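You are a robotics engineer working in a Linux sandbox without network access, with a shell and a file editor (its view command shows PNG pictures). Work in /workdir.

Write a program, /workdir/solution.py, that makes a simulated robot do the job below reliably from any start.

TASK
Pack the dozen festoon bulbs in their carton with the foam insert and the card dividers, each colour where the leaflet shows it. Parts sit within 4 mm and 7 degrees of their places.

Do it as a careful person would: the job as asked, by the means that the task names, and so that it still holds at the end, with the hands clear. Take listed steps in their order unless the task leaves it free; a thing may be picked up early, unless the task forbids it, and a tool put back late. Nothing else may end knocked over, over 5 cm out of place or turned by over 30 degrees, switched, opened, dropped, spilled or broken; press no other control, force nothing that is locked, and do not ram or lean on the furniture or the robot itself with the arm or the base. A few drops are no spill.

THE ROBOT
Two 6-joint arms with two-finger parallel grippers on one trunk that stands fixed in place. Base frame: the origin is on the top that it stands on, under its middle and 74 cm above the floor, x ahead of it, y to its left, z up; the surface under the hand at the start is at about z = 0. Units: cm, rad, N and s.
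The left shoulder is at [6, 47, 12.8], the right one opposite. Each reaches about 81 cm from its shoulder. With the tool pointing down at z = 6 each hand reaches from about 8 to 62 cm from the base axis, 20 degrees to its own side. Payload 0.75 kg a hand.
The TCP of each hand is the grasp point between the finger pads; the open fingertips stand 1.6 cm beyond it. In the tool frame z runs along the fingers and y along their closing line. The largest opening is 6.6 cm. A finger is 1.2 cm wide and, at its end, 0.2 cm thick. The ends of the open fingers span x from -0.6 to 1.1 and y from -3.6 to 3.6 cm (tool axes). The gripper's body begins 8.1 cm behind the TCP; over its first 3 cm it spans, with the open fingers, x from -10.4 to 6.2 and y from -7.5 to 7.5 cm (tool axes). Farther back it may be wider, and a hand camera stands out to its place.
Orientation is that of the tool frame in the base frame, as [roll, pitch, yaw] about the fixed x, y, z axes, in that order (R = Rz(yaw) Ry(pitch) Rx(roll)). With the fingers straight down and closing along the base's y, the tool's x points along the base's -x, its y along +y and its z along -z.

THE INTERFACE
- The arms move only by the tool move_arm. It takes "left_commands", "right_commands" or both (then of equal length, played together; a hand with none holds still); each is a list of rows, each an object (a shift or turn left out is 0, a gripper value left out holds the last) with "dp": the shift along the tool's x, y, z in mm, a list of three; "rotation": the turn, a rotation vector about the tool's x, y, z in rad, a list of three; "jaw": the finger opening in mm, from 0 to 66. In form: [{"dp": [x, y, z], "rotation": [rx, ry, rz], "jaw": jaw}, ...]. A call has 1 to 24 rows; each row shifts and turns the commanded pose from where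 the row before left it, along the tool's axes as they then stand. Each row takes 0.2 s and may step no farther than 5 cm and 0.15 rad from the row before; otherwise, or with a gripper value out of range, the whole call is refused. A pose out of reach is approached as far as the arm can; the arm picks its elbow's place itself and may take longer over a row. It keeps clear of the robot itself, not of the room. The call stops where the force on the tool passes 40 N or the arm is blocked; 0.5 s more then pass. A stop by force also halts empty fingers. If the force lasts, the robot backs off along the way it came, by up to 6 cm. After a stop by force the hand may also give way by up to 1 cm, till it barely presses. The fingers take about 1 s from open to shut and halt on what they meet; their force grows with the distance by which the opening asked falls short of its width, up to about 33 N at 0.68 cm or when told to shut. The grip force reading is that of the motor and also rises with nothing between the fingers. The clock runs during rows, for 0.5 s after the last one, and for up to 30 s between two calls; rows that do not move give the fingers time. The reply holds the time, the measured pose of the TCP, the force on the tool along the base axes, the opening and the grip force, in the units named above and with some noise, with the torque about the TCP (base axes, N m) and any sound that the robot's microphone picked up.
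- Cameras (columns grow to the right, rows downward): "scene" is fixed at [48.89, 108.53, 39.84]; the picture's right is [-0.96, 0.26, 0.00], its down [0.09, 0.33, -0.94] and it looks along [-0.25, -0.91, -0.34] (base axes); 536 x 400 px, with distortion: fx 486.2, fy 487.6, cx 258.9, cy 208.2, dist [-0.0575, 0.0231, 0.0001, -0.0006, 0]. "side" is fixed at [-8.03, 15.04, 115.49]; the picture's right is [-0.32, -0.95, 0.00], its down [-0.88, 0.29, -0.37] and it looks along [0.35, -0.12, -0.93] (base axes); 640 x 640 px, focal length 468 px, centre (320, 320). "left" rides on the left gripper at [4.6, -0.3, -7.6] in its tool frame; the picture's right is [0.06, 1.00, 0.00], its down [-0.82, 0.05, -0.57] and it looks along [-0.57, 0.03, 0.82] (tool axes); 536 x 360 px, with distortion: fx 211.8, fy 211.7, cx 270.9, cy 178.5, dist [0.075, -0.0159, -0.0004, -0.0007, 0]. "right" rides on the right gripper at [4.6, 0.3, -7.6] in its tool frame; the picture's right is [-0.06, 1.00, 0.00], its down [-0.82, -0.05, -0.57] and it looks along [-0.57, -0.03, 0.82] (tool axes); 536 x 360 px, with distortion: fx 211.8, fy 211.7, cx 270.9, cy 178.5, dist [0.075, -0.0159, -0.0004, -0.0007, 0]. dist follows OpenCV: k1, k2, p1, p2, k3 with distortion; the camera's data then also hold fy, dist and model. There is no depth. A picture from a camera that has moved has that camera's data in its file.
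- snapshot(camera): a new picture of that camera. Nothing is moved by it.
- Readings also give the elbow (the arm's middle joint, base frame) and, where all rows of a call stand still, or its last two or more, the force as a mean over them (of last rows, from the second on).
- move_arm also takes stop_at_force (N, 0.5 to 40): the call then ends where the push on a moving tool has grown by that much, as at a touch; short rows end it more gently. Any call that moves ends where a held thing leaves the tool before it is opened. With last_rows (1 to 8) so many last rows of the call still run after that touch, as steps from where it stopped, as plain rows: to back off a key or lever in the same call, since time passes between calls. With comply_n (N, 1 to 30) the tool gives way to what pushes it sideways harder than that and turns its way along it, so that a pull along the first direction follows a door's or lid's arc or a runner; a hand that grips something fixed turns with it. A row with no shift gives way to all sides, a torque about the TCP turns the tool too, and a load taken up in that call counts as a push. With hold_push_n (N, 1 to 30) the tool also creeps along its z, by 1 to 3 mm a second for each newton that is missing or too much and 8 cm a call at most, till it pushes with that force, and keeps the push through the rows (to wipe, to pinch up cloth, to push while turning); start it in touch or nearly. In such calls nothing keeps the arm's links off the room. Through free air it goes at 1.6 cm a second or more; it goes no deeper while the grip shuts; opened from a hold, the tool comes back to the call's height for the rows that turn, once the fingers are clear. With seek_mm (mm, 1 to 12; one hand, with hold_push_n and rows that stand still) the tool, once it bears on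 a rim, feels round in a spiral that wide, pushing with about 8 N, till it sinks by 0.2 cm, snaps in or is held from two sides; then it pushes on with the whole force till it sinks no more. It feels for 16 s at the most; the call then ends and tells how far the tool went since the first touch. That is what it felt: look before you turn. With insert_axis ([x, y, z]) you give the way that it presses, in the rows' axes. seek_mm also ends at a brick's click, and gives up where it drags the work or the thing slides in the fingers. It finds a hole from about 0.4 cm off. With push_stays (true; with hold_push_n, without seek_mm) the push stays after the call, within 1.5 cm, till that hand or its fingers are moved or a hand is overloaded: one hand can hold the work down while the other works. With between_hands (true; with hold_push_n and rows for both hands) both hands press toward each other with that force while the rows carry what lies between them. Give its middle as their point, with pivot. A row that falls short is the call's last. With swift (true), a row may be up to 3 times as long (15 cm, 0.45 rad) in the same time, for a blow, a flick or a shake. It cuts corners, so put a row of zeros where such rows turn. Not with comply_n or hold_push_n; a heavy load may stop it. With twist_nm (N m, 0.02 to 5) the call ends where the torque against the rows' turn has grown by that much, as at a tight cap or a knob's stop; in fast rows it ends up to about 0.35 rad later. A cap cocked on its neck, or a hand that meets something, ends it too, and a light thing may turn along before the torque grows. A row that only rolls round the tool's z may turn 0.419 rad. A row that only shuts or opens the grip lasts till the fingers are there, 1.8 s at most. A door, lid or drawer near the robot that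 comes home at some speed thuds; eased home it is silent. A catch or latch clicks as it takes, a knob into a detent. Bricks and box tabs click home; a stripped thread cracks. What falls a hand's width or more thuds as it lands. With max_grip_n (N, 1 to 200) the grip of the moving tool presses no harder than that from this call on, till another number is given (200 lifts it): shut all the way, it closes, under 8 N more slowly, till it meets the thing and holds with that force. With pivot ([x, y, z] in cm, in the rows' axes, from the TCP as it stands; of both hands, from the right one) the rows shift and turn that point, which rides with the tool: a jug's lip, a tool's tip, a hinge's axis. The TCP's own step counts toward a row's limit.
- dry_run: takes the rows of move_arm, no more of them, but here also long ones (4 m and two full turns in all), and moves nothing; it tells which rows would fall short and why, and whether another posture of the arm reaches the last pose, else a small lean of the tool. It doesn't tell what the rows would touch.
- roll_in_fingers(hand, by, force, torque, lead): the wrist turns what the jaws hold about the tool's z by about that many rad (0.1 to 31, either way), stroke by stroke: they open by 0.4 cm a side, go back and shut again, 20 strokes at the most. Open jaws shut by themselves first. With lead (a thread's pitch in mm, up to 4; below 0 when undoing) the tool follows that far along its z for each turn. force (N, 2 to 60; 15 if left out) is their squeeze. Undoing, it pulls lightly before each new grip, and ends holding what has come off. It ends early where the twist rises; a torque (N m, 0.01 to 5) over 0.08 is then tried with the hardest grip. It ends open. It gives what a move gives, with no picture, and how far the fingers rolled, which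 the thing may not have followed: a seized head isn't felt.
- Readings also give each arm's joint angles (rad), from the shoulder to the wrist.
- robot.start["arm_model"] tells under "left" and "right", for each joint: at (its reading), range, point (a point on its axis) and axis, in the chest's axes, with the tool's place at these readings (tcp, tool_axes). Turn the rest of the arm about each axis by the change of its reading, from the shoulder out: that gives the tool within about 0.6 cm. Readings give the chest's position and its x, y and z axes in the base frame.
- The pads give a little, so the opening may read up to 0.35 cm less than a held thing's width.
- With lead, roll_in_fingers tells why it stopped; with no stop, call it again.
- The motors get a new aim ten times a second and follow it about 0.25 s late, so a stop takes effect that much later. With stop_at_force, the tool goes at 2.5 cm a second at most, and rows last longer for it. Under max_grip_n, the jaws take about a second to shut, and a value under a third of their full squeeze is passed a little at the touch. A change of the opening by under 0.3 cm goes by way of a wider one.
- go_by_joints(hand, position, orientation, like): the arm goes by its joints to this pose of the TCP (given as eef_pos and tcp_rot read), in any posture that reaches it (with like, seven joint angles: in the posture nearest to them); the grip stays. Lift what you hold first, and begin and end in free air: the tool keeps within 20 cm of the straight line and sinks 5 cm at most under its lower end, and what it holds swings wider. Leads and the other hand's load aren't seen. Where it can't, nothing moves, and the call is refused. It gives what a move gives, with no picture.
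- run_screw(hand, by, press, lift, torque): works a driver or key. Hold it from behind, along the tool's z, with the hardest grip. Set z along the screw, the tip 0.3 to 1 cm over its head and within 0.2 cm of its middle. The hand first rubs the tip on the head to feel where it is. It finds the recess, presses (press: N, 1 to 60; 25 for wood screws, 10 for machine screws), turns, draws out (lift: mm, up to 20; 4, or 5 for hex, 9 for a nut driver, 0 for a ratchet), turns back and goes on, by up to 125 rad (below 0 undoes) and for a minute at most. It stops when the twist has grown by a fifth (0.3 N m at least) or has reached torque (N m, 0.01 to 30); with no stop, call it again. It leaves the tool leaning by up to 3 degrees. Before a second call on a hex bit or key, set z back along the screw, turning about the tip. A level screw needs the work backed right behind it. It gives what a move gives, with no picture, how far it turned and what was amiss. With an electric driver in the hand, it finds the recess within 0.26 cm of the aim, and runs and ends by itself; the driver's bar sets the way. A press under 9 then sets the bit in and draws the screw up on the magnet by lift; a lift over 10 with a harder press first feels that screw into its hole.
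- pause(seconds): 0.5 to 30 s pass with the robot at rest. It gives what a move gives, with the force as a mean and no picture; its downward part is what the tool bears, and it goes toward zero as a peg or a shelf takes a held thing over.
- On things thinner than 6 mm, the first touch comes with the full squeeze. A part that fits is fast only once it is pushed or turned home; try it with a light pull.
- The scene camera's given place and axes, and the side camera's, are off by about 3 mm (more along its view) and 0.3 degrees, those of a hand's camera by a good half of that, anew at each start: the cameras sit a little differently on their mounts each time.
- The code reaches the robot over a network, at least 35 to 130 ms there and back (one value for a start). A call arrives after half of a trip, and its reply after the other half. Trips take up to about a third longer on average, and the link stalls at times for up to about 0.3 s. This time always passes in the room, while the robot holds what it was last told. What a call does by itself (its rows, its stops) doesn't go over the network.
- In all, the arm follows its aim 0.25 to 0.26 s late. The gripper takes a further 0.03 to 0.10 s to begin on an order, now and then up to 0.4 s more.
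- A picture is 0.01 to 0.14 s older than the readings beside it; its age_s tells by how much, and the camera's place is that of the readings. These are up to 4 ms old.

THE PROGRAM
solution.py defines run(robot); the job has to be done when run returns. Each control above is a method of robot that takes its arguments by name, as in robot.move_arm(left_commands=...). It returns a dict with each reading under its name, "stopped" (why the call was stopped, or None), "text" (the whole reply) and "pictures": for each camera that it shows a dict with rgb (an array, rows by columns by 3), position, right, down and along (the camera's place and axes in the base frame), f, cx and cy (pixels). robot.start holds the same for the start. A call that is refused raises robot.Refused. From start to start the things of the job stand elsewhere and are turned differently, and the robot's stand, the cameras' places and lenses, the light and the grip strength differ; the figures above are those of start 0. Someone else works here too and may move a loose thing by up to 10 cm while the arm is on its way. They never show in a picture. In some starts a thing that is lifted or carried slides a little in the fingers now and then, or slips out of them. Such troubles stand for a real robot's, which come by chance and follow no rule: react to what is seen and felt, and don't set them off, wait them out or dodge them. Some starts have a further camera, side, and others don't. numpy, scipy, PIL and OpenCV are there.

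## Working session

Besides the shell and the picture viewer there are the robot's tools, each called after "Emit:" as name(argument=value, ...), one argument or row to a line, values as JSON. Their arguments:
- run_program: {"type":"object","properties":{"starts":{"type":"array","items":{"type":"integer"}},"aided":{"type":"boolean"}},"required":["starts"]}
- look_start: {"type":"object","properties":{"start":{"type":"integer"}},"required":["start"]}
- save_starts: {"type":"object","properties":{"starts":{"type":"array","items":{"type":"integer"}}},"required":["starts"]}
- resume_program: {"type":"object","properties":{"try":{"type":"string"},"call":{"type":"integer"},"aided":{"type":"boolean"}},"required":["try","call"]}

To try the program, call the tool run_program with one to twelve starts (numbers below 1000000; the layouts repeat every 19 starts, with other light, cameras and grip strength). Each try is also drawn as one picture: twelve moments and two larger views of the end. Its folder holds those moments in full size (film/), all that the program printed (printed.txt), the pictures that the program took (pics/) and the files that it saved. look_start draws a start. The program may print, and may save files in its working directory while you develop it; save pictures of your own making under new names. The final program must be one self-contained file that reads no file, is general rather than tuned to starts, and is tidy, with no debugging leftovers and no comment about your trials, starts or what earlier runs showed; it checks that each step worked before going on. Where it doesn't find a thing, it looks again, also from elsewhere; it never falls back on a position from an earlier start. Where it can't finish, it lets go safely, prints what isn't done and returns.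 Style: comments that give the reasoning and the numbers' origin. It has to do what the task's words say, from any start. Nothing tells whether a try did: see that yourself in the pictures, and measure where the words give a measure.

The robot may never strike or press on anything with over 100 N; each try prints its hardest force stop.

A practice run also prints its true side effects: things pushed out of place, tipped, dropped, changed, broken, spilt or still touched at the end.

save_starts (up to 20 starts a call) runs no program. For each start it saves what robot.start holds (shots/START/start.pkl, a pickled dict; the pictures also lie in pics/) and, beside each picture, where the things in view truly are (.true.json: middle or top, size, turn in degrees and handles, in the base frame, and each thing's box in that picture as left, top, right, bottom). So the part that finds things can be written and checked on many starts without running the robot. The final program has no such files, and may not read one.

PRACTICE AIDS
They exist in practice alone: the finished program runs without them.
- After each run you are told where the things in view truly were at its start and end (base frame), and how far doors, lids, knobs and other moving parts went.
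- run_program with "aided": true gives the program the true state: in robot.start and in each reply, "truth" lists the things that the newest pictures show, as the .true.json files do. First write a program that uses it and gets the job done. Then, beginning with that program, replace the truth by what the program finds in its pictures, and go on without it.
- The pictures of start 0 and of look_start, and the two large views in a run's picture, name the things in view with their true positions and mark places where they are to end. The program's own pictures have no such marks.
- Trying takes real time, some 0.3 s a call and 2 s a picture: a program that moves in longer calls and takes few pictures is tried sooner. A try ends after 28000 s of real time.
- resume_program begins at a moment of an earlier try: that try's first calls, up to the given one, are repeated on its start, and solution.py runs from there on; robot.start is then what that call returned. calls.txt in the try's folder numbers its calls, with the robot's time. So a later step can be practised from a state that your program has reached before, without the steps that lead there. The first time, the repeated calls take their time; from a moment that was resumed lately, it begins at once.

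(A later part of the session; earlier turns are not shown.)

View /workdir/v/a.png

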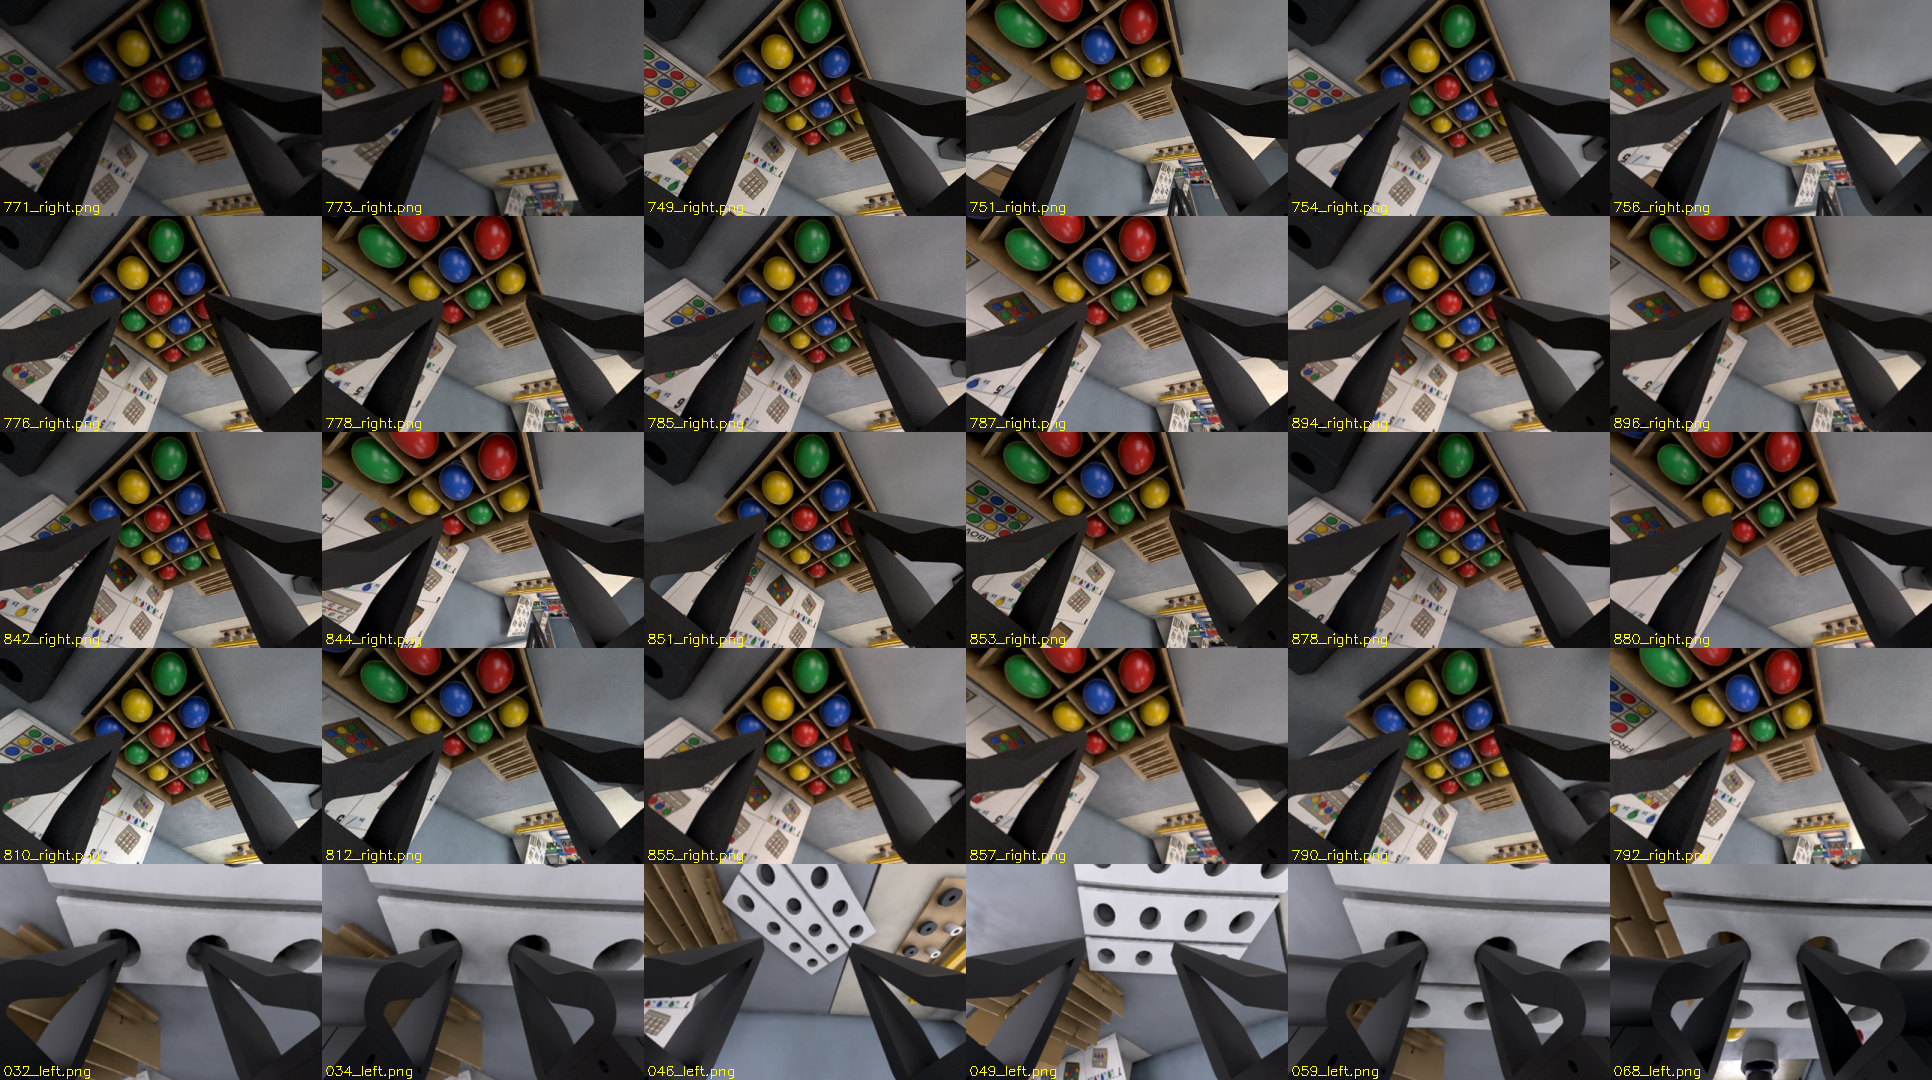

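```bash
cd /workdir; grep -n -E '#|"""' src/10_geometry.py src/25_globes.py src/40_arm.py src/55_ways.py | grep -v -- '# ---' | cut -d: -f3- | sed 's/^ *//' | cut -c1-150; grep -n -E "open\(|import os|pickle|truth|TODO|debug|imwrite" solution.py; python -m pyflakes solution.py 2>&1 | head; cmp solution.py dev/sol_037.py && echo same
```

```text
# Geometry. Poses are 4 x 4 matrices; lengths are in cm, angles in rad.
"""The pose made by a shift and a rotation vector."""
"""The smallest rotation that lays direction a on direction b."""
"""Round patches of the bulbs' colours: the colour, the ray to the middle and the angle to the rim."""
turn = np.arange(60) * 2.4  # a sunflower's seeds sample a disc evenly
# Blur carries a hue out over a dark ground: the rim is where the colour has half its strength.
cv2.drawContours(mask, outlines, -1, 1, cv2.FILLED)  # over the white glints
# The rays that graze a ball form a cone, which any three of them define.
if filled[best] <= 0.55 or len(set(np.arctan2(*around) // (np.pi / 12))) < 11:  # of 24 sectors
found.append((colour, unit(axis), np.arccos(min(1 / norm(axis), 0.9999)) + 0.0015))  # to the pixels' rim
# What is believed about where everything is
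"""A step did not work."""
"""The arm did not go all the way."""
"""One Gaussian over the errors of all things, cameras and arms, so that every picture
also calibrates the arm that took it."""
"""Let these errors fade towards new ones of the given size."""
"""Take in that miss_at(state) is zero, give or take sigma."""
"""Something whose pose hangs on that of a parent (a thing, an arm, or None for the room)."""
self.met = 0  # how many of its edge points the last fit met
"""From now on it is at this pose, as surely as sigmas say, and goes with the parent."""
"""It stays where it is, but goes with this parent from now on."""
# An arm
"""Fingers down and leant towards the heading, which is also where the hand's camera looks."""
# How far each joint stays behind its aim for gravity and for friction, from moves in both directions.
# How closely a joint that is moved comes to where it should.
# What the calibration leaves unexplained; it changes over about a radian of joint travel.
# Balls that fill the upper arm. Its wide end comes close to a wall, so that has 1.2 cm to spare.
self.crook = np.arctan2(6, 30)  # the upper arm is 30 cm long, with the elbow 6 cm to its side
# Errors of the readings: the foot's pose, the joints' zeros, their sag under gravity, the rest.
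self.aim = self.joints + self.lag(self.joints, np.zeros(6))  # the joints of the commanded pose
# The fingertips lie only some millimetres from where they are read, however the joints err.
# Kinematics. The six joints count in the same sense for both arms.
"""The tool's pose as it is read, with the elbow, the wrist and the wrist's first two axes."""
"""The joints for a pose as it is read; out of reach they are those of the stretched arm."""
"""Where the tool truly is."""
"""The joints that truly bring the tool to this pose."""
"""Inside the limits, and far enough from a straight elbow or wrist to be steered finely.
Plans keep the whole margin, so that corrections can use part of it."""
"""The way from the shoulder's upright axis to a point."""
"""How far the hand, with the space between its fingers, stays from that axis."""
"""The pose, leant about the TCP towards the shoulder as far as it takes to be in reach,
and moved out of a cone round the arm's own base."""
"""Whether the controller, which keeps the hand up to 4 cm off the robot, lets it go through these poses."""
"""Centres and radii of balls that fill the upper arm (the first five), forearm and hand."""
"""The same for the part that it holds."""
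# Moving
if "out of reach" in reply["text"]:  # the rest of the rows is dropped
"""How far the joints stay behind their aims as they turn one way (1) or the other (-1).
A joint that is to stand (0) is aimed halfway, where friction holds it best."""
lags[1] += (0.00032 * way[1] - 0.00054) * stretch  # the shoulder's grow with its load
"""Go through these joint positions, each aimed beyond by what friction holds back."""
count = int(max(norm(step[:3]) / 4.8, norm(step[3:]) / 0.145)) + 1  # a row's limits
if norm((self.forward(path[-1])[0] - self.forward(self.joints)[0])[:3, 3]) > 3:  # twice what friction does
# Rows only tell changes, so the commanded pose is not known exactly. In free air, where friction
# alone reads under 25 N, a miss corrects it; at the shoulder and the elbow also the friction.
"""Samples of a way, joints_at(0 to 1), that start and end gently and step at most `pace` cm
and 0.1 rad, which leaves room for the friction's share under a row's limit."""
"""Go there by the joints."""
"""Go there in a straight line."""
"""How far these points of the tool's frame are from where they would be at the pose."""
"""Make up a small miss of these points with those joints that do more good than harm."""
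"""Go there, and correct until the points are within the tolerance (2.5 times that in height)."""
# The pads give: a card reads 0.2, the foam 3.4 and a globe 4.3.
if opening and abs(self.opening - opening) > 0.1:  # the gripper is sometimes late
# Room to move
"""A function that gives, for joints and an opening, the least gap between the arm, with
at its coming stops."""
# The upper arm strays only a third as far from its way as the hand does.
"""Take the tool to a pose by the shortest way that keeps clear of everything, and above
the bulbs' height, since someone may have moved one."""
# 2.5 cm of room, except close to an end that has less.
"""The free poses from which the hand's camera sees the target past its fingers.
An option is a heading, a lean and a distance."""
"""Go to the first of these viewpoints that is free, if there is one."""
python3.13: No module named pyflakes
same
```

Emit:
run_program(
  starts=[259,260,261,262,263,264,265,266,267,268,269,273],
)

```text
start 259: the program ran to its end; ended at 1189 s after 724 calls; force stops 0; side effects: none; picture: runs/038_start259/film.png
truly, at the start (base frame, cm): foam insert middle [30.2, 51.7, 1.3], turned 99.0 degrees; long divider middle [36.0, 24.6, 3.5], turned 0.0 degrees; long divider middle [36.0, 21.0, 3.5], turned 0.0 degrees; short divider middle [36.0, 35.4, 3.0], turned 0.0 degrees; short divider middle [36.0, 31.8, 3.0], turned 0.0 degrees; short divider middle [36.0, 28.2, 3.0], turned 0.0 degrees; red festoon bulb middle [37.0, -42.8, 3.9], turned 12.0 degrees; yellow festoon bulb middle [34.1, -34.2, 4.3], turned 137.0 degrees; green festoon bulb middle [44.8, -45.7, 3.9], turned 114.0 degrees; blue festoon bulb middle [58.9, -41.3, 3.9], turned -91.0 degrees; green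 festoon bulb middle [19.2, -26.6, 3.9], turned 148.0 degrees; blue festoon bulb middle [66.1, -23.4, 3.9], turned 103.0 degrees; red festoon bulb middle [27.3, -27.0, 4.3], turned 12.0 degrees; yellow festoon bulb middle [34.1, -27.0, 4.3], turned 59.0 degrees; yellow festoon bulb middle [27.3, -44.6, 3.9], turned -62.0 degrees; red festoon bulb middle [19.8, -2.4, 3.9], turned 100.0 degrees
truly, at the end (base frame, cm): foam insert middle [36.1, 3.0, 1.7], turned -90.0 degrees; long divider middle [33.0, 3.2, 4.6], turned -90.0 degrees; long divider middle [39.1, 3.0, 4.6], turned -90.0 degrees; short divider middle [36.1, 9.2, 5.1], turned -2.0 degrees; short divider middle [36.1, 3.1, 5.1], turned -2.0 degrees; short divider middle [36.1, -3.0, 5.1], turned -2.0 degrees; red festoon bulb middle [36.1, 0.1, 4.3], turned 51.0 degrees; yellow festoon bulb middle [36.0, -6.1, 4.3], turned 54.0 degrees; green festoon bulb middle [36.1, 12.2, 4.3], turned 157.0 degrees; blue festoon bulb middle [35.9, 6.0, 4.3], turned -55.0 degrees; green festoon bulb middle [29.9, -6.2, 4.3], turned 101.0 degrees; blue festoon bulb middle [42.1, -6.1, 4.3], turned 34.0 degrees; red festoon bulb middle [30.0, 6.1, 4.3], turned 56.0 degrees; yellow festoon bulb middle [29.8, 12.2, 4.3], turned 79.0 degrees; yellow festoon bulb middle [42.2, 6.0, 4.3], turned -24.0 degrees; red festoon bulb middle [42.2, 12.1, 4.3], turned 86.0 degrees
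The carton is packed.

start 260: the program ran to its end; ended at 1323 s after 800 calls; force stops 0; side effects: none; picture: runs/038_start260/film.png
truly, at the start (base frame, cm): foam insert middle [42.7, 47.8, 1.3], turned 103.0 degrees; long divider middle [36.0, 19.6, 3.5], turned 0.0 degrees; long divider middle [36.0, 16.0, 3.5], turned 0.0 degrees; short divider middle [36.0, 30.4, 3.0], turned 0.0 degrees; short divider middle [36.0, 26.8, 3.0], turned 0.0 degrees; short divider middle [36.0, 23.2, 3.0], turned 0.0 degrees; red festoon bulb middle [61.6, -40.9, 3.9], turned -135.0 degrees; yellow festoon bulb middle [44.9, -45.1, 3.9], turned -27.0 degrees; green festoon bulb middle [13.1, -19.7, 3.9], turned -39.0 degrees; blue festoon bulb middle [36.3, -51.1, 3.9], turned 87.0 degrees; green festoon bulb middle [27.1, -51.9, 3.9], turned 3.0 degrees; blue festoon bulb middle [53.2, -35.6, 3.9], turned 88.0 degrees; red festoon bulb middle [36.2, -20.0, 3.9], turned 142.0 degrees; yellow festoon bulb middle [34.1, -32.0, 4.3], turned 59.0 degrees; yellow festoon bulb middle [59.7, -31.1, 3.9], turned 81.0 degrees; red festoon bulb middle [7.9, -32.2, 1.9], turned 31.0 degrees
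truly, at the end (base frame, cm): foam insert middle [36.0, -1.9, 1.7], turned -90.0 degrees; long divider middle [33.0, -1.9, 4.6], turned -90.0 degrees; long divider middle [39.0, -1.9, 4.6], turned -90.0 degrees; short divider middle [36.0, 4.2, 5.1], turned 0.0 degrees; short divider middle [36.0, -1.9, 5.1], turned 0.0 degrees; short divider middle [36.0, -8.0, 5.1], turned 179.0 degrees; red festoon bulb middle [29.9, 1.1, 4.3], turned -43.0 degrees; yellow festoon bulb middle [29.8, 7.4, 4.3], turned 103.0 degrees; green festoon bulb middle [29.9, -11.0, 4.3], turned -12.0 degrees; blue festoon bulb middle [29.9, -5.0, 4.3], turned -128.0 degrees; green festoon bulb middle [36.1, 7.4, 4.3], turned 57.0 degrees; blue festoon bulb middle [36.0, 1.1, 4.3], turned 123.0 degrees; red festoon bulb middle [42.1, 7.3, 4.3], turned 146.0 degrees; yellow festoon bulb middle [35.9, -11.0, 4.3], turned -11.0 degrees; yellow festoon bulb middle [42.1, 1.2, 4.3], turned 108.0 degrees; red festoon bulb middle [35.9, -5.0, 4.3], turned 151.0 degrees
Trying again: the red bulb is not where it was.
The carton is packed.

start 261: the program ran to its end; ended at 1297 s after 781 calls; force stops 0; side effects: none; picture: runs/038_start261/film.png
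truly, at the start (base frame, cm): foam insert middle [43.8, 52.1, 1.3], turned 32.0 degrees; long divider middle [36.0, 19.6, 3.5], turned 0.0 degrees; long divider middle [36.0, 16.0, 3.5], turned 0.0 degrees; short divider middle [36.0, 30.4, 3.0], turned 0.0 degrees; short divider middle [36.0, 26.8, 3.0], turned 0.0 degrees; short divider middle [36.0, 23.2, 3.0], turned 0.0 degrees; red festoon bulb middle [34.5, -19.2, 3.9], turned -94.0 degrees; yellow festoon bulb middle [41.8, -19.0, 3.9], turned -11.0 degrees; green festoon bulb middle [7.1, -30.9, 3.9], turned 106.0 degrees; blue festoon bulb middle [8.1, -21.3, 3.9], turned 15.0 degrees; green festoon bulb middle [47.7, -50.0, 3.9], turned 132.0 degrees; blue festoon bulb middle [52.2, -30.1, 3.9], turned -153.0 degrees; red festoon bulb middle [17.5, -18.5, 3.9], turned -178.0 degrees; yellow festoon bulb middle [16.3, -6.1, 3.9], turned 137.0 degrees; yellow festoon bulb middle [15.4, -46.5, 4.3], turned 13.0 degrees; red festoon bulb middle [29.9, -48.8, 3.9], turned 23.0 degrees
truly, at the end (base frame, cm): foam insert middle [36.0, -2.0, 1.7], turned -90.0 degrees; long divider middle [32.9, -2.0, 4.6], turned -90.0 degrees; long divider middle [39.1, -2.0, 4.6], turned -90.0 degrees; short divider middle [36.0, 4.1, 5.1], turned 0.0 degrees; short divider middle [36.0, -2.0, 5.1], turned -1.0 degrees; short divider middle [36.0, -8.1, 5.1], turned 180.0 degrees; red festoon bulb middle [42.1, 7.2, 4.3], turned -94.0 degrees; yellow festoon bulb middle [35.9, -11.1, 4.3], turned -108.0 degrees; green festoon bulb middle [29.9, -11.3, 4.3], turned 34.0 degrees; blue festoon bulb middle [29.9, -5.0, 4.3], turned 19.0 degrees; green festoon bulb middle [42.1, -5.1, 4.3], turned -177.0 degrees; blue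 festoon bulb middle [35.9, 0.9, 4.3], turned -126.0 degrees; red festoon bulb middle [30.0, 1.1, 4.3], turned -110.0 degrees; yellow festoon bulb middle [42.0, 1.0, 4.3], turned 104.0 degrees; yellow festoon bulb middle [29.9, 7.1, 4.3], turned -50.0 degrees; red festoon bulb middle [36.1, -5.1, 4.3], turned 75.0 degrees
Trying again: the foam insert is not where it was.
The carton is packed.

start 262: the program ran to its end; ended at 1553 s after 870 calls; force stops 0; side effects: none; picture: runs/038_start262/film.png
truly, at the start (base frame, cm): foam insert middle [31.8, 40.2, 1.3], turned 10.0 degrees; long divider middle [36.0, 14.6, 3.5], turned 0.0 degrees; long divider middle [36.0, 11.0, 3.5], turned 0.0 degrees; short divider middle [36.0, 25.4, 3.0], turned 0.0 degrees; short divider middle [36.0, 21.8, 3.0], turned 0.0 degrees; short divider middle [36.0, 18.2, 3.0], turned 0.0 degrees; red festoon bulb middle [12.8, -38.5, 4.3], turned -87.0 degrees; yellow festoon bulb middle [15.8, -50.6, 4.3], turned 115.0 degrees; green festoon bulb middle [43.8, -52.7, 3.9], turned 19.0 degrees; blue festoon bulb middle [47.7, -44.2, 4.3], turned -129.0 degrees; green festoon bulb middle [25.0, -52.5, 3.9], turned 180.0 degrees; blue festoon bulb middle [51.4, -54.3, 3.9], turned -37.0 degrees; red festoon bulb middle [16.1, -18.7, 3.9], turned 169.0 degrees; yellow festoon bulb middle [65.9, -37.4, 3.9], turned -175.0 degrees; yellow festoon bulb middle [49.9, -21.5, 3.9], turned -118.0 degrees; red festoon bulb middle [16.9, -8.4, 3.9], turned -55.0 degrees
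truly, at the end (base frame, cm): foam insert middle [36.0, -6.9, 1.7], turned -90.0 degrees; long divider middle [32.9, -6.8, 4.6], turned -90.0 degrees; long divider middle [39.1, -6.9, 4.6], turned -90.0 degrees; short divider middle [36.0, -0.7, 5.1], turned -1.0 degrees; short divider middle [36.0, -6.9, 5.1], turned 178.0 degrees; short divider middle [36.0, -13.0, 5.1], turned 178.0 degrees; red festoon bulb middle [29.9, -3.9, 4.3], turned 34.0 degrees; yellow festoon bulb middle [30.0, 2.2, 4.3], turned 52.0 degrees; green festoon bulb middle [42.1, -10.1, 4.3], turned 77.0 degrees; blue festoon bulb middle [36.1, -3.9, 4.3], turned -84.0 degrees; green festoon bulb middle [30.0, -16.2, 4.3], turned -147.0 degrees; blue festoon bulb middle [42.1, -16.1, 4.3], turned -74.0 degrees; red festoon bulb middle [36.0, -10.0, 4.3], turned 146.0 degrees; yellow festoon bulb middle [42.2, -3.9, 4.3], turned -154.0 degrees; yellow festoon bulb middle [36.0, -16.2, 4.3], turned 93.0 degrees; red festoon bulb middle [42.0, 2.1, 4.3], turned -83.0 degrees
The carton is packed.

start 263: the simulator could not run this start; take another

start 264: the program ran to its end; ended at 1302 s after 819 calls; force stops 0; side effects: none; picture: runs/038_start264/film.png
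truly, at the start (base frame, cm): foam insert middle [34.2, 48.7, 1.3], turned -27.0 degrees; long divider middle [36.0, 19.6, 3.5], turned 0.0 degrees; long divider middle [36.0, 16.0, 3.5], turned 0.0 degrees; short divider middle [36.0, 30.4, 3.0], turned 0.0 degrees; short divider middle [36.0, 26.8, 3.0], turned 0.0 degrees; short divider middle [36.0, 23.2, 3.0], turned 0.0 degrees; red festoon bulb middle [17.4, -21.9, 3.9], turned -28.0 degrees; yellow festoon bulb middle [13.9, -38.6, 4.3], turned 15.0 degrees; green festoon bulb middle [34.1, -50.6, 3.9], turned -175.0 degrees; blue festoon bulb middle [52.7, -42.6, 3.9], turned 11.0 degrees; green festoon bulb middle [52.2, -34.6, 3.9], turned -96.0 degrees; blue festoon bulb middle [13.5, -31.4, 3.9], turned 18.0 degrees; red festoon bulb middle [19.1, -47.4, 3.9], turned -29.0 degrees; yellow festoon bulb middle [47.0, -19.4, 3.9], turned -31.0 degrees; yellow festoon bulb middle [18.1, -5.8, 3.9], turned -151.0 degrees; red festoon bulb middle [16.0, -14.2, 3.9], turned -75.0 degrees
truly, at the end (base frame, cm): foam insert middle [36.1, -1.9, 1.7], turned 90.0 degrees; long divider middle [33.0, -1.9, 4.6], turned -90.0 degrees; long divider middle [39.1, -1.9, 4.6], turned -90.0 degrees; short divider middle [36.1, 4.2, 5.1], turned 0.0 degrees; short divider middle [36.1, -1.9, 5.1], turned 0.0 degrees; short divider middle [36.1, -8.0, 5.1], turned 179.0 degrees; red festoon bulb middle [36.0, -4.9, 4.3], turned -79.0 degrees; yellow festoon bulb middle [30.0, 7.4, 4.3], turned 32.0 degrees; green festoon bulb middle [29.9, -11.2, 4.3], turned -35.0 degrees; blue festoon bulb middle [42.2, -11.1, 4.3], turned -36.0 degrees; green festoon bulb middle [42.2, -4.9, 4.3], turned -65.0 degrees; blue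 festoon bulb middle [30.0, -5.1, 4.3], turned -171.0 degrees; red festoon bulb middle [30.0, 1.2, 4.3], turned -78.0 degrees; yellow festoon bulb middle [36.1, -10.9, 4.3], turned -124.0 degrees; yellow festoon bulb middle [42.2, 1.1, 4.3], turned -179.0 degrees; red festoon bulb middle [42.2, 7.2, 4.3], turned -102.0 degrees
The carton is packed.

start 265: the program ran to its end; ended at 1322 s after 771 calls; force stops 0; side effects: none; picture: runs/038_start265/film.png
truly, at the start (base frame, cm): foam insert middle [32.8, 49.4, 1.3], turned 44.0 degrees; long divider middle [36.0, 19.6, 3.5], turned 0.0 degrees; long divider middle [36.0, 16.0, 3.5], turned 0.0 degrees; short divider middle [36.0, 30.4, 3.0], turned 0.0 degrees; short divider middle [36.0, 26.8, 3.0], turned 0.0 degrees; short divider middle [36.0, 23.2, 3.0], turned 0.0 degrees; red festoon bulb middle [53.1, -38.2, 3.9], turned 161.0 degrees; yellow festoon bulb middle [16.6, -28.4, 3.9], turned -65.0 degrees; green festoon bulb middle [42.5, -49.2, 3.9], turned -108.0 degrees; blue festoon bulb middle [60.2, -26.9, 3.9], turned -179.0 degrees; green festoon bulb middle [40.9, -32.0, 4.3], turned -82.0 degrees; blue festoon bulb middle [8.3, -30.7, 3.9], turned -63.0 degrees; red festoon bulb middle [27.3, -32.0, 4.3], turned 12.0 degrees; yellow festoon bulb middle [30.4, -19.6, 3.9], turned -25.0 degrees; yellow festoon bulb middle [30.5, -50.3, 3.9], turned -54.0 degrees; red festoon bulb middle [22.6, -2.8, 3.9], turned -98.0 degrees
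truly, at the end (base frame, cm): foam insert middle [36.1, -1.8, 1.7], turned -90.0 degrees; long divider middle [33.1, -1.8, 4.6], turned -90.0 degrees; long divider middle [39.2, -1.8, 4.6], turned -90.0 degrees; short divider middle [36.2, 4.3, 5.1], turned 0.0 degrees; short divider middle [36.2, -1.8, 5.1], turned 0.0 degrees; short divider middle [36.2, -7.9, 5.1], turned 180.0 degrees; red festoon bulb middle [42.3, 7.3, 4.3], turned -167.0 degrees; yellow festoon bulb middle [30.1, 7.4, 4.3], turned -49.0 degrees; green festoon bulb middle [36.2, 7.4, 4.3], turned -57.0 degrees; blue festoon bulb middle [36.1, 1.3, 4.3], turned -155.0 degrees; green festoon bulb middle [29.9, -11.0, 4.3], turned 122.0 degrees; blue festoon bulb middle [30.0, -4.8, 4.3], turned 109.0 degrees; red festoon bulb middle [36.0, -4.8, 4.3], turned 21.0 degrees; yellow festoon bulb middle [36.0, -10.9, 4.3], turned -121.0 degrees; yellow festoon bulb middle [42.2, 1.3, 4.3], turned -1.0 degrees; red festoon bulb middle [30.0, 1.3, 4.3], turned 11.0 degrees
The carton is packed.

start 266: the program ran to its end; ended at 1205 s after 733 calls; force stops 0; side effects: none; picture: runs/038_start266/film.png
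truly, at the start (base frame, cm): foam insert middle [38.5, 52.2, 1.3], turned 163.0 degrees; long divider middle [31.0, 24.6, 3.5], turned 0.0 degrees; long divider middle [31.0, 21.0, 3.5], turned 0.0 degrees; short divider middle [31.0, 35.4, 3.0], turned 0.0 degrees; short divider middle [31.0, 31.8, 3.0], turned 0.0 degrees; short divider middle [31.0, 28.2, 3.0], turned 0.0 degrees; red festoon bulb middle [22.3, -34.2, 4.3], turned 90.0 degrees; yellow festoon bulb middle [20.8, -43.0, 3.9], turned 1.0 degrees; green festoon bulb middle [41.5, -43.0, 3.9], turned 172.0 degrees; blue festoon bulb middle [55.9, -23.5, 3.9], turned 120.0 degrees; green festoon bulb middle [10.7, -7.8, 3.9], turned 179.0 degrees; blue festoon bulb middle [47.3, -32.6, 3.9], turned 39.0 degrees; red festoon bulb middle [33.3, -44.3, 3.9], turned 79.0 degrees; yellow festoon bulb middle [5.2, -30.0, 3.9], turned -33.0 degrees; yellow festoon bulb middle [7.4, -15.5, 3.9], turned -114.0 degrees; red festoon bulb middle [15.8, 9.6, 3.9], turned -91.0 degrees
truly, at the end (base frame, cm): foam insert middle [31.2, 3.2, 1.7], turned -90.0 degrees; long divider middle [28.1, 3.2, 4.6], turned -90.0 degrees; long divider middle [34.2, 3.2, 4.6], turned -90.0 degrees; short divider middle [31.2, 9.3, 5.1], turned -1.0 degrees; short divider middle [31.2, 3.2, 5.1], turned -1.0 degrees; short divider middle [31.2, -2.9, 5.1], turned -1.0 degrees; red festoon bulb middle [25.1, 6.2, 4.3], turned 97.0 degrees; yellow festoon bulb middle [25.1, 12.2, 4.3], turned -13.0 degrees; green festoon bulb middle [37.1, 0.1, 4.3], turned -147.0 degrees; blue festoon bulb middle [25.1, 0.2, 4.3], turned -116.0 degrees; green festoon bulb middle [31.1, 12.2, 4.3], turned 143.0 degrees; blue festoon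 bulb middle [37.3, -5.9, 4.3], turned -26.0 degrees; red festoon bulb middle [37.2, 12.3, 4.3], turned 120.0 degrees; yellow festoon bulb middle [31.1, -6.0, 4.3], turned 39.0 degrees; yellow festoon bulb middle [37.2, 6.2, 4.3], turned 160.0 degrees; red festoon bulb middle [31.1, 0.1, 4.3], turned -110.0 degrees
The carton is packed.

start 267: the program ran to its end; ended at 1194 s after 725 calls; force stops 0; side effects: none; picture: runs/038_start267/film.png
truly, at the start (base frame, cm): foam insert middle [36.8, 49.0, 1.3], turned -170.0 degrees; long divider middle [36.0, 24.6, 3.5], turned 0.0 degrees; long divider middle [36.0, 21.0, 3.5], turned 0.0 degrees; short divider middle [36.0, 35.4, 3.0], turned 0.0 degrees; short divider middle [36.0, 31.8, 3.0], turned 0.0 degrees; short divider middle [36.0, 28.2, 3.0], turned 0.0 degrees; red festoon bulb middle [16.4, -9.4, 3.9], turned 27.0 degrees; yellow festoon bulb middle [34.1, -34.2, 4.3], turned 137.0 degrees; green festoon bulb middle [15.3, -29.9, 3.9], turned -162.0 degrees; blue festoon bulb middle [61.1, -30.3, 3.9], turned 9.0 degrees; green festoon bulb middle [46.5, -45.5, 3.9], turned 161.0 degrees; blue festoon bulb middle [53.4, -29.2, 3.9], turned 164.0 degrees; red festoon bulb middle [29.6, -14.7, 3.9], turned 103.0 degrees; yellow festoon bulb middle [34.1, -27.0, 4.3], turned 59.0 degrees; yellow festoon bulb middle [6.8, -6.7, 3.9], turned -5.0 degrees; red festoon bulb middle [17.9, -37.1, 3.9], turned -12.0 degrees
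truly, at the end (base frame, cm): foam insert middle [36.1, 3.0, 1.7], turned 90.0 degrees; long divider middle [33.0, 3.1, 4.6], turned -90.0 degrees; long divider middle [39.2, 3.1, 4.6], turned -90.0 degrees; short divider middle [36.1, 9.2, 5.1], turned 0.0 degrees; short divider middle [36.1, 3.1, 5.1], turned 0.0 degrees; short divider middle [36.1, -3.0, 5.1], turned -1.0 degrees; red festoon bulb middle [42.3, 12.2, 4.3], turned -151.0 degrees; yellow festoon bulb middle [36.0, -6.1, 4.3], turned 67.0 degrees; green festoon bulb middle [30.0, -6.1, 4.3], turned -146.0 degrees; blue festoon bulb middle [36.1, 5.9, 4.3], turned 33.0 degrees; green festoon bulb middle [36.0, 12.0, 4.3], turned -157.0 degrees; blue festoon bulb middle [30.1, 0.0, 4.3], turned -79.0 degrees; red festoon bulb middle [36.1, -0.1, 4.3], turned 96.0 degrees; yellow festoon bulb middle [30.0, 12.1, 4.3], turned 78.0 degrees; yellow festoon bulb middle [42.2, 6.0, 4.3], turned -50.0 degrees; red festoon bulb middle [30.1, 6.0, 4.3], turned -55.0 degrees
The carton is packed.

start 268: the program ran to its end; ended at 1175 s after 750 calls; force stops 0; side effects: none; picture: runs/038_start268/film.png
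truly, at the start (base frame, cm): foam insert middle [32.3, 50.3, 1.3], turned -173.0 degrees; long divider middle [36.0, 24.6, 3.5], turned 0.0 degrees; long divider middle [36.0, 21.0, 3.5], turned 0.0 degrees; short divider middle [36.0, 35.4, 3.0], turned 0.0 degrees; short divider middle [36.0, 31.8, 3.0], turned 0.0 degrees; short divider middle [36.0, 28.2, 3.0], turned 0.0 degrees; red festoon bulb middle [27.3, -34.2, 4.3], turned 90.0 degrees; yellow festoon bulb middle [38.4, -46.3, 3.9], turned 7.0 degrees; green festoon bulb middle [25.1, -42.2, 3.9], turned -53.0 degrees; blue festoon bulb middle [57.0, -23.7, 3.9], turned -148.0 degrees; green festoon bulb middle [40.1, -14.4, 3.9], turned -142.0 degrees; blue festoon bulb middle [61.1, -34.8, 3.9], turned 138.0 degrees; red festoon bulb middle [10.6, -19.0, 3.9], turned -35.0 degrees; yellow festoon bulb middle [56.4, -42.6, 3.9], turned -117.0 degrees; yellow festoon bulb middle [14.7, -33.4, 3.9], turned -162.0 degrees; red festoon bulb middle [46.8, -45.9, 3.9], turned -70.0 degrees
truly, at the end (base frame, cm): foam insert middle [36.2, 3.0, 1.7], turned 90.0 degrees; long divider middle [33.1, 3.2, 4.6], turned -90.0 degrees; long divider middle [39.2, 3.2, 4.6], turned -90.0 degrees; short divider middle [36.2, 9.3, 5.1], turned 0.0 degrees; short divider middle [36.1, 3.2, 5.1], turned 0.0 degrees; short divider middle [36.1, -2.9, 5.1], turned 0.0 degrees; red festoon bulb middle [36.2, -0.2, 4.3], turned 56.0 degrees; yellow festoon bulb middle [36.1, -6.1, 4.3], turned -38.0 degrees; green festoon bulb middle [36.1, 12.1, 4.3], turned 126.0 degrees; blue festoon bulb middle [36.2, 6.1, 4.3], turned -125.0 degrees; green festoon bulb middle [42.3, -0.1, 4.3], turned -143.0 degrees; blue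 festoon bulb middle [42.3, -6.2, 4.3], turned 78.0 degrees; red festoon bulb middle [30.2, 6.0, 4.3], turned 78.0 degrees; yellow festoon bulb middle [42.2, 6.1, 4.3], turned -79.0 degrees; yellow festoon bulb middle [30.1, 12.1, 4.3], turned -24.0 degrees; red festoon bulb middle [42.3, 12.0, 4.3], turned -11.0 degrees
Trying again: the foam insert is not where it was.
The carton is packed.

start 269: the program ran to its end; ended at 1221 s after 732 calls; force stops 0; side effects: none; picture: runs/038_start269/film.png
truly, at the start (base frame, cm): foam insert middle [37.0, 46.6, 1.3], turned -174.0 degrees; long divider middle [36.0, 19.6, 3.5], turned 0.0 degrees; long divider middle [36.0, 16.0, 3.5], turned 0.0 degrees; short divider middle [36.0, 30.4, 3.0], turned 0.0 degrees; short divider middle [36.0, 26.8, 3.0], turned 0.0 degrees; short divider middle [36.0, 23.2, 3.0], turned 0.0 degrees; red festoon bulb middle [29.0, -45.9, 3.9], turned -60.0 degrees; yellow festoon bulb middle [58.9, -34.6, 3.9], turned -159.0 degrees; green festoon bulb middle [18.6, -39.0, 3.9], turned -175.0 degrees; blue festoon bulb middle [61.0, -46.7, 3.9], turned 162.0 degrees; green festoon bulb middle [18.3, 2.3, 3.9], turned 58.0 degrees; blue festoon bulb middle [47.7, -32.0, 4.3], turned -35.0 degrees; red festoon bulb middle [44.2, -50.7, 3.9], turned 73.0 degrees; yellow festoon bulb middle [10.6, -21.3, 3.9], turned -110.0 degrees; yellow festoon bulb middle [34.1, -24.8, 4.3], turned 106.0 degrees; red festoon bulb middle [27.3, -24.8, 4.3], turned 153.0 degrees
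truly, at the end (base frame, cm): foam insert middle [36.2, -2.0, 1.7], turned 90.0 degrees; long divider middle [33.1, -2.0, 4.6], turned -90.0 degrees; long divider middle [39.2, -1.9, 4.6], turned -90.0 degrees; short divider middle [36.2, 4.2, 5.1], turned 0.0 degrees; short divider middle [36.2, -1.9, 5.1], turned 0.0 degrees; short divider middle [36.2, -8.0, 5.1], turned -180.0 degrees; red festoon bulb middle [29.9, 1.0, 4.3], turned 75.0 degrees; yellow festoon bulb middle [36.3, -11.2, 4.3], turned 144.0 degrees; green festoon bulb middle [30.1, -11.2, 4.3], turned -135.0 degrees; blue festoon bulb middle [30.1, -5.1, 4.3], turned -61.0 degrees; green festoon bulb middle [42.2, -5.0, 4.3], turned 29.0 degrees; blue festoon bulb middle [36.1, 1.0, 4.3], turned -11.0 degrees; red festoon bulb middle [36.2, -5.1, 4.3], turned 124.0 degrees; yellow festoon bulb middle [30.1, 7.1, 4.3], turned -101.0 degrees; yellow festoon bulb middle [42.2, 1.0, 4.3], turned 113.0 degrees; red festoon bulb middle [42.3, 7.3, 4.3], turned 151.0 degrees
The carton is packed.

start 273: the program ran to its end; ended at 1279 s after 778 calls; force stops 0; side effects: none; picture: runs/038_start273/film.png
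truly, at the start (base frame, cm): foam insert middle [36.6, 49.2, 1.3], turned 129.0 degrees; long divider middle [36.0, 19.6, 3.5], turned 0.0 degrees; long divider middle [36.0, 16.0, 3.5], turned 0.0 degrees; short divider middle [36.0, 30.4, 3.0], turned 0.0 degrees; short divider middle [36.0, 26.8, 3.0], turned 0.0 degrees; short divider middle [36.0, 23.2, 3.0], turned 0.0 degrees; red festoon bulb middle [10.3, -22.4, 3.9], turned 141.0 degrees; yellow festoon bulb middle [64.2, -27.0, 3.9], turned 33.0 degrees; green festoon bulb middle [40.9, -39.2, 4.3], turned -176.0 degrees; blue festoon bulb middle [52.9, -40.7, 3.9], turned -61.0 degrees; green festoon bulb middle [36.7, -19.8, 3.9], turned 70.0 degrees; blue festoon bulb middle [47.7, -32.0, 4.3], turned -35.0 degrees; red festoon bulb middle [27.3, -32.0, 4.3], turned 12.0 degrees; yellow festoon bulb middle [19.7, -46.0, 3.9], turned 71.0 degrees; yellow festoon bulb middle [21.5, 1.3, 3.9], turned 100.0 degrees; red festoon bulb middle [40.3, -49.0, 3.9], turned 26.0 degrees
truly, at the end (base frame, cm): foam insert middle [36.2, -1.9, 1.7], turned -90.0 degrees; long divider middle [33.1, -1.8, 4.6], turned -90.0 degrees; long divider middle [39.2, -1.8, 4.6], turned -90.0 degrees; short divider middle [36.2, 4.3, 5.1], turned 0.0 degrees; short divider middle [36.2, -1.8, 5.1], turned 0.0 degrees; short divider middle [36.2, -8.0, 5.1], turned 180.0 degrees; red festoon bulb middle [36.2, -4.9, 4.3], turned 170.0 degrees; yellow festoon bulb middle [42.4, 1.2, 4.3], turned 56.0 degrees; green festoon bulb middle [42.4, -4.9, 4.3], turned -145.0 degrees; blue festoon bulb middle [42.4, -11.1, 4.3], turned -113.0 degrees; green festoon bulb middle [36.3, 7.3, 4.3], turned 76.0 degrees; blue festoon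 bulb middle [36.1, 1.2, 4.3], turned -12.0 degrees; red festoon bulb middle [42.2, 7.3, 4.3], turned -169.0 degrees; yellow festoon bulb middle [30.2, 7.2, 4.3], turned -9.0 degrees; yellow festoon bulb middle [36.2, -11.0, 4.3], turned -2.0 degrees; red festoon bulb middle [30.1, 1.1, 4.3], turned 55.0 degrees
Trying again: the red bulb is not where it was.
Trying again: the right arm was stopped: stopped in row 24 (right hand): the arm was blocked (upper arm on something outside); the commanded pose is now the measured one.
The carton is packed.
```

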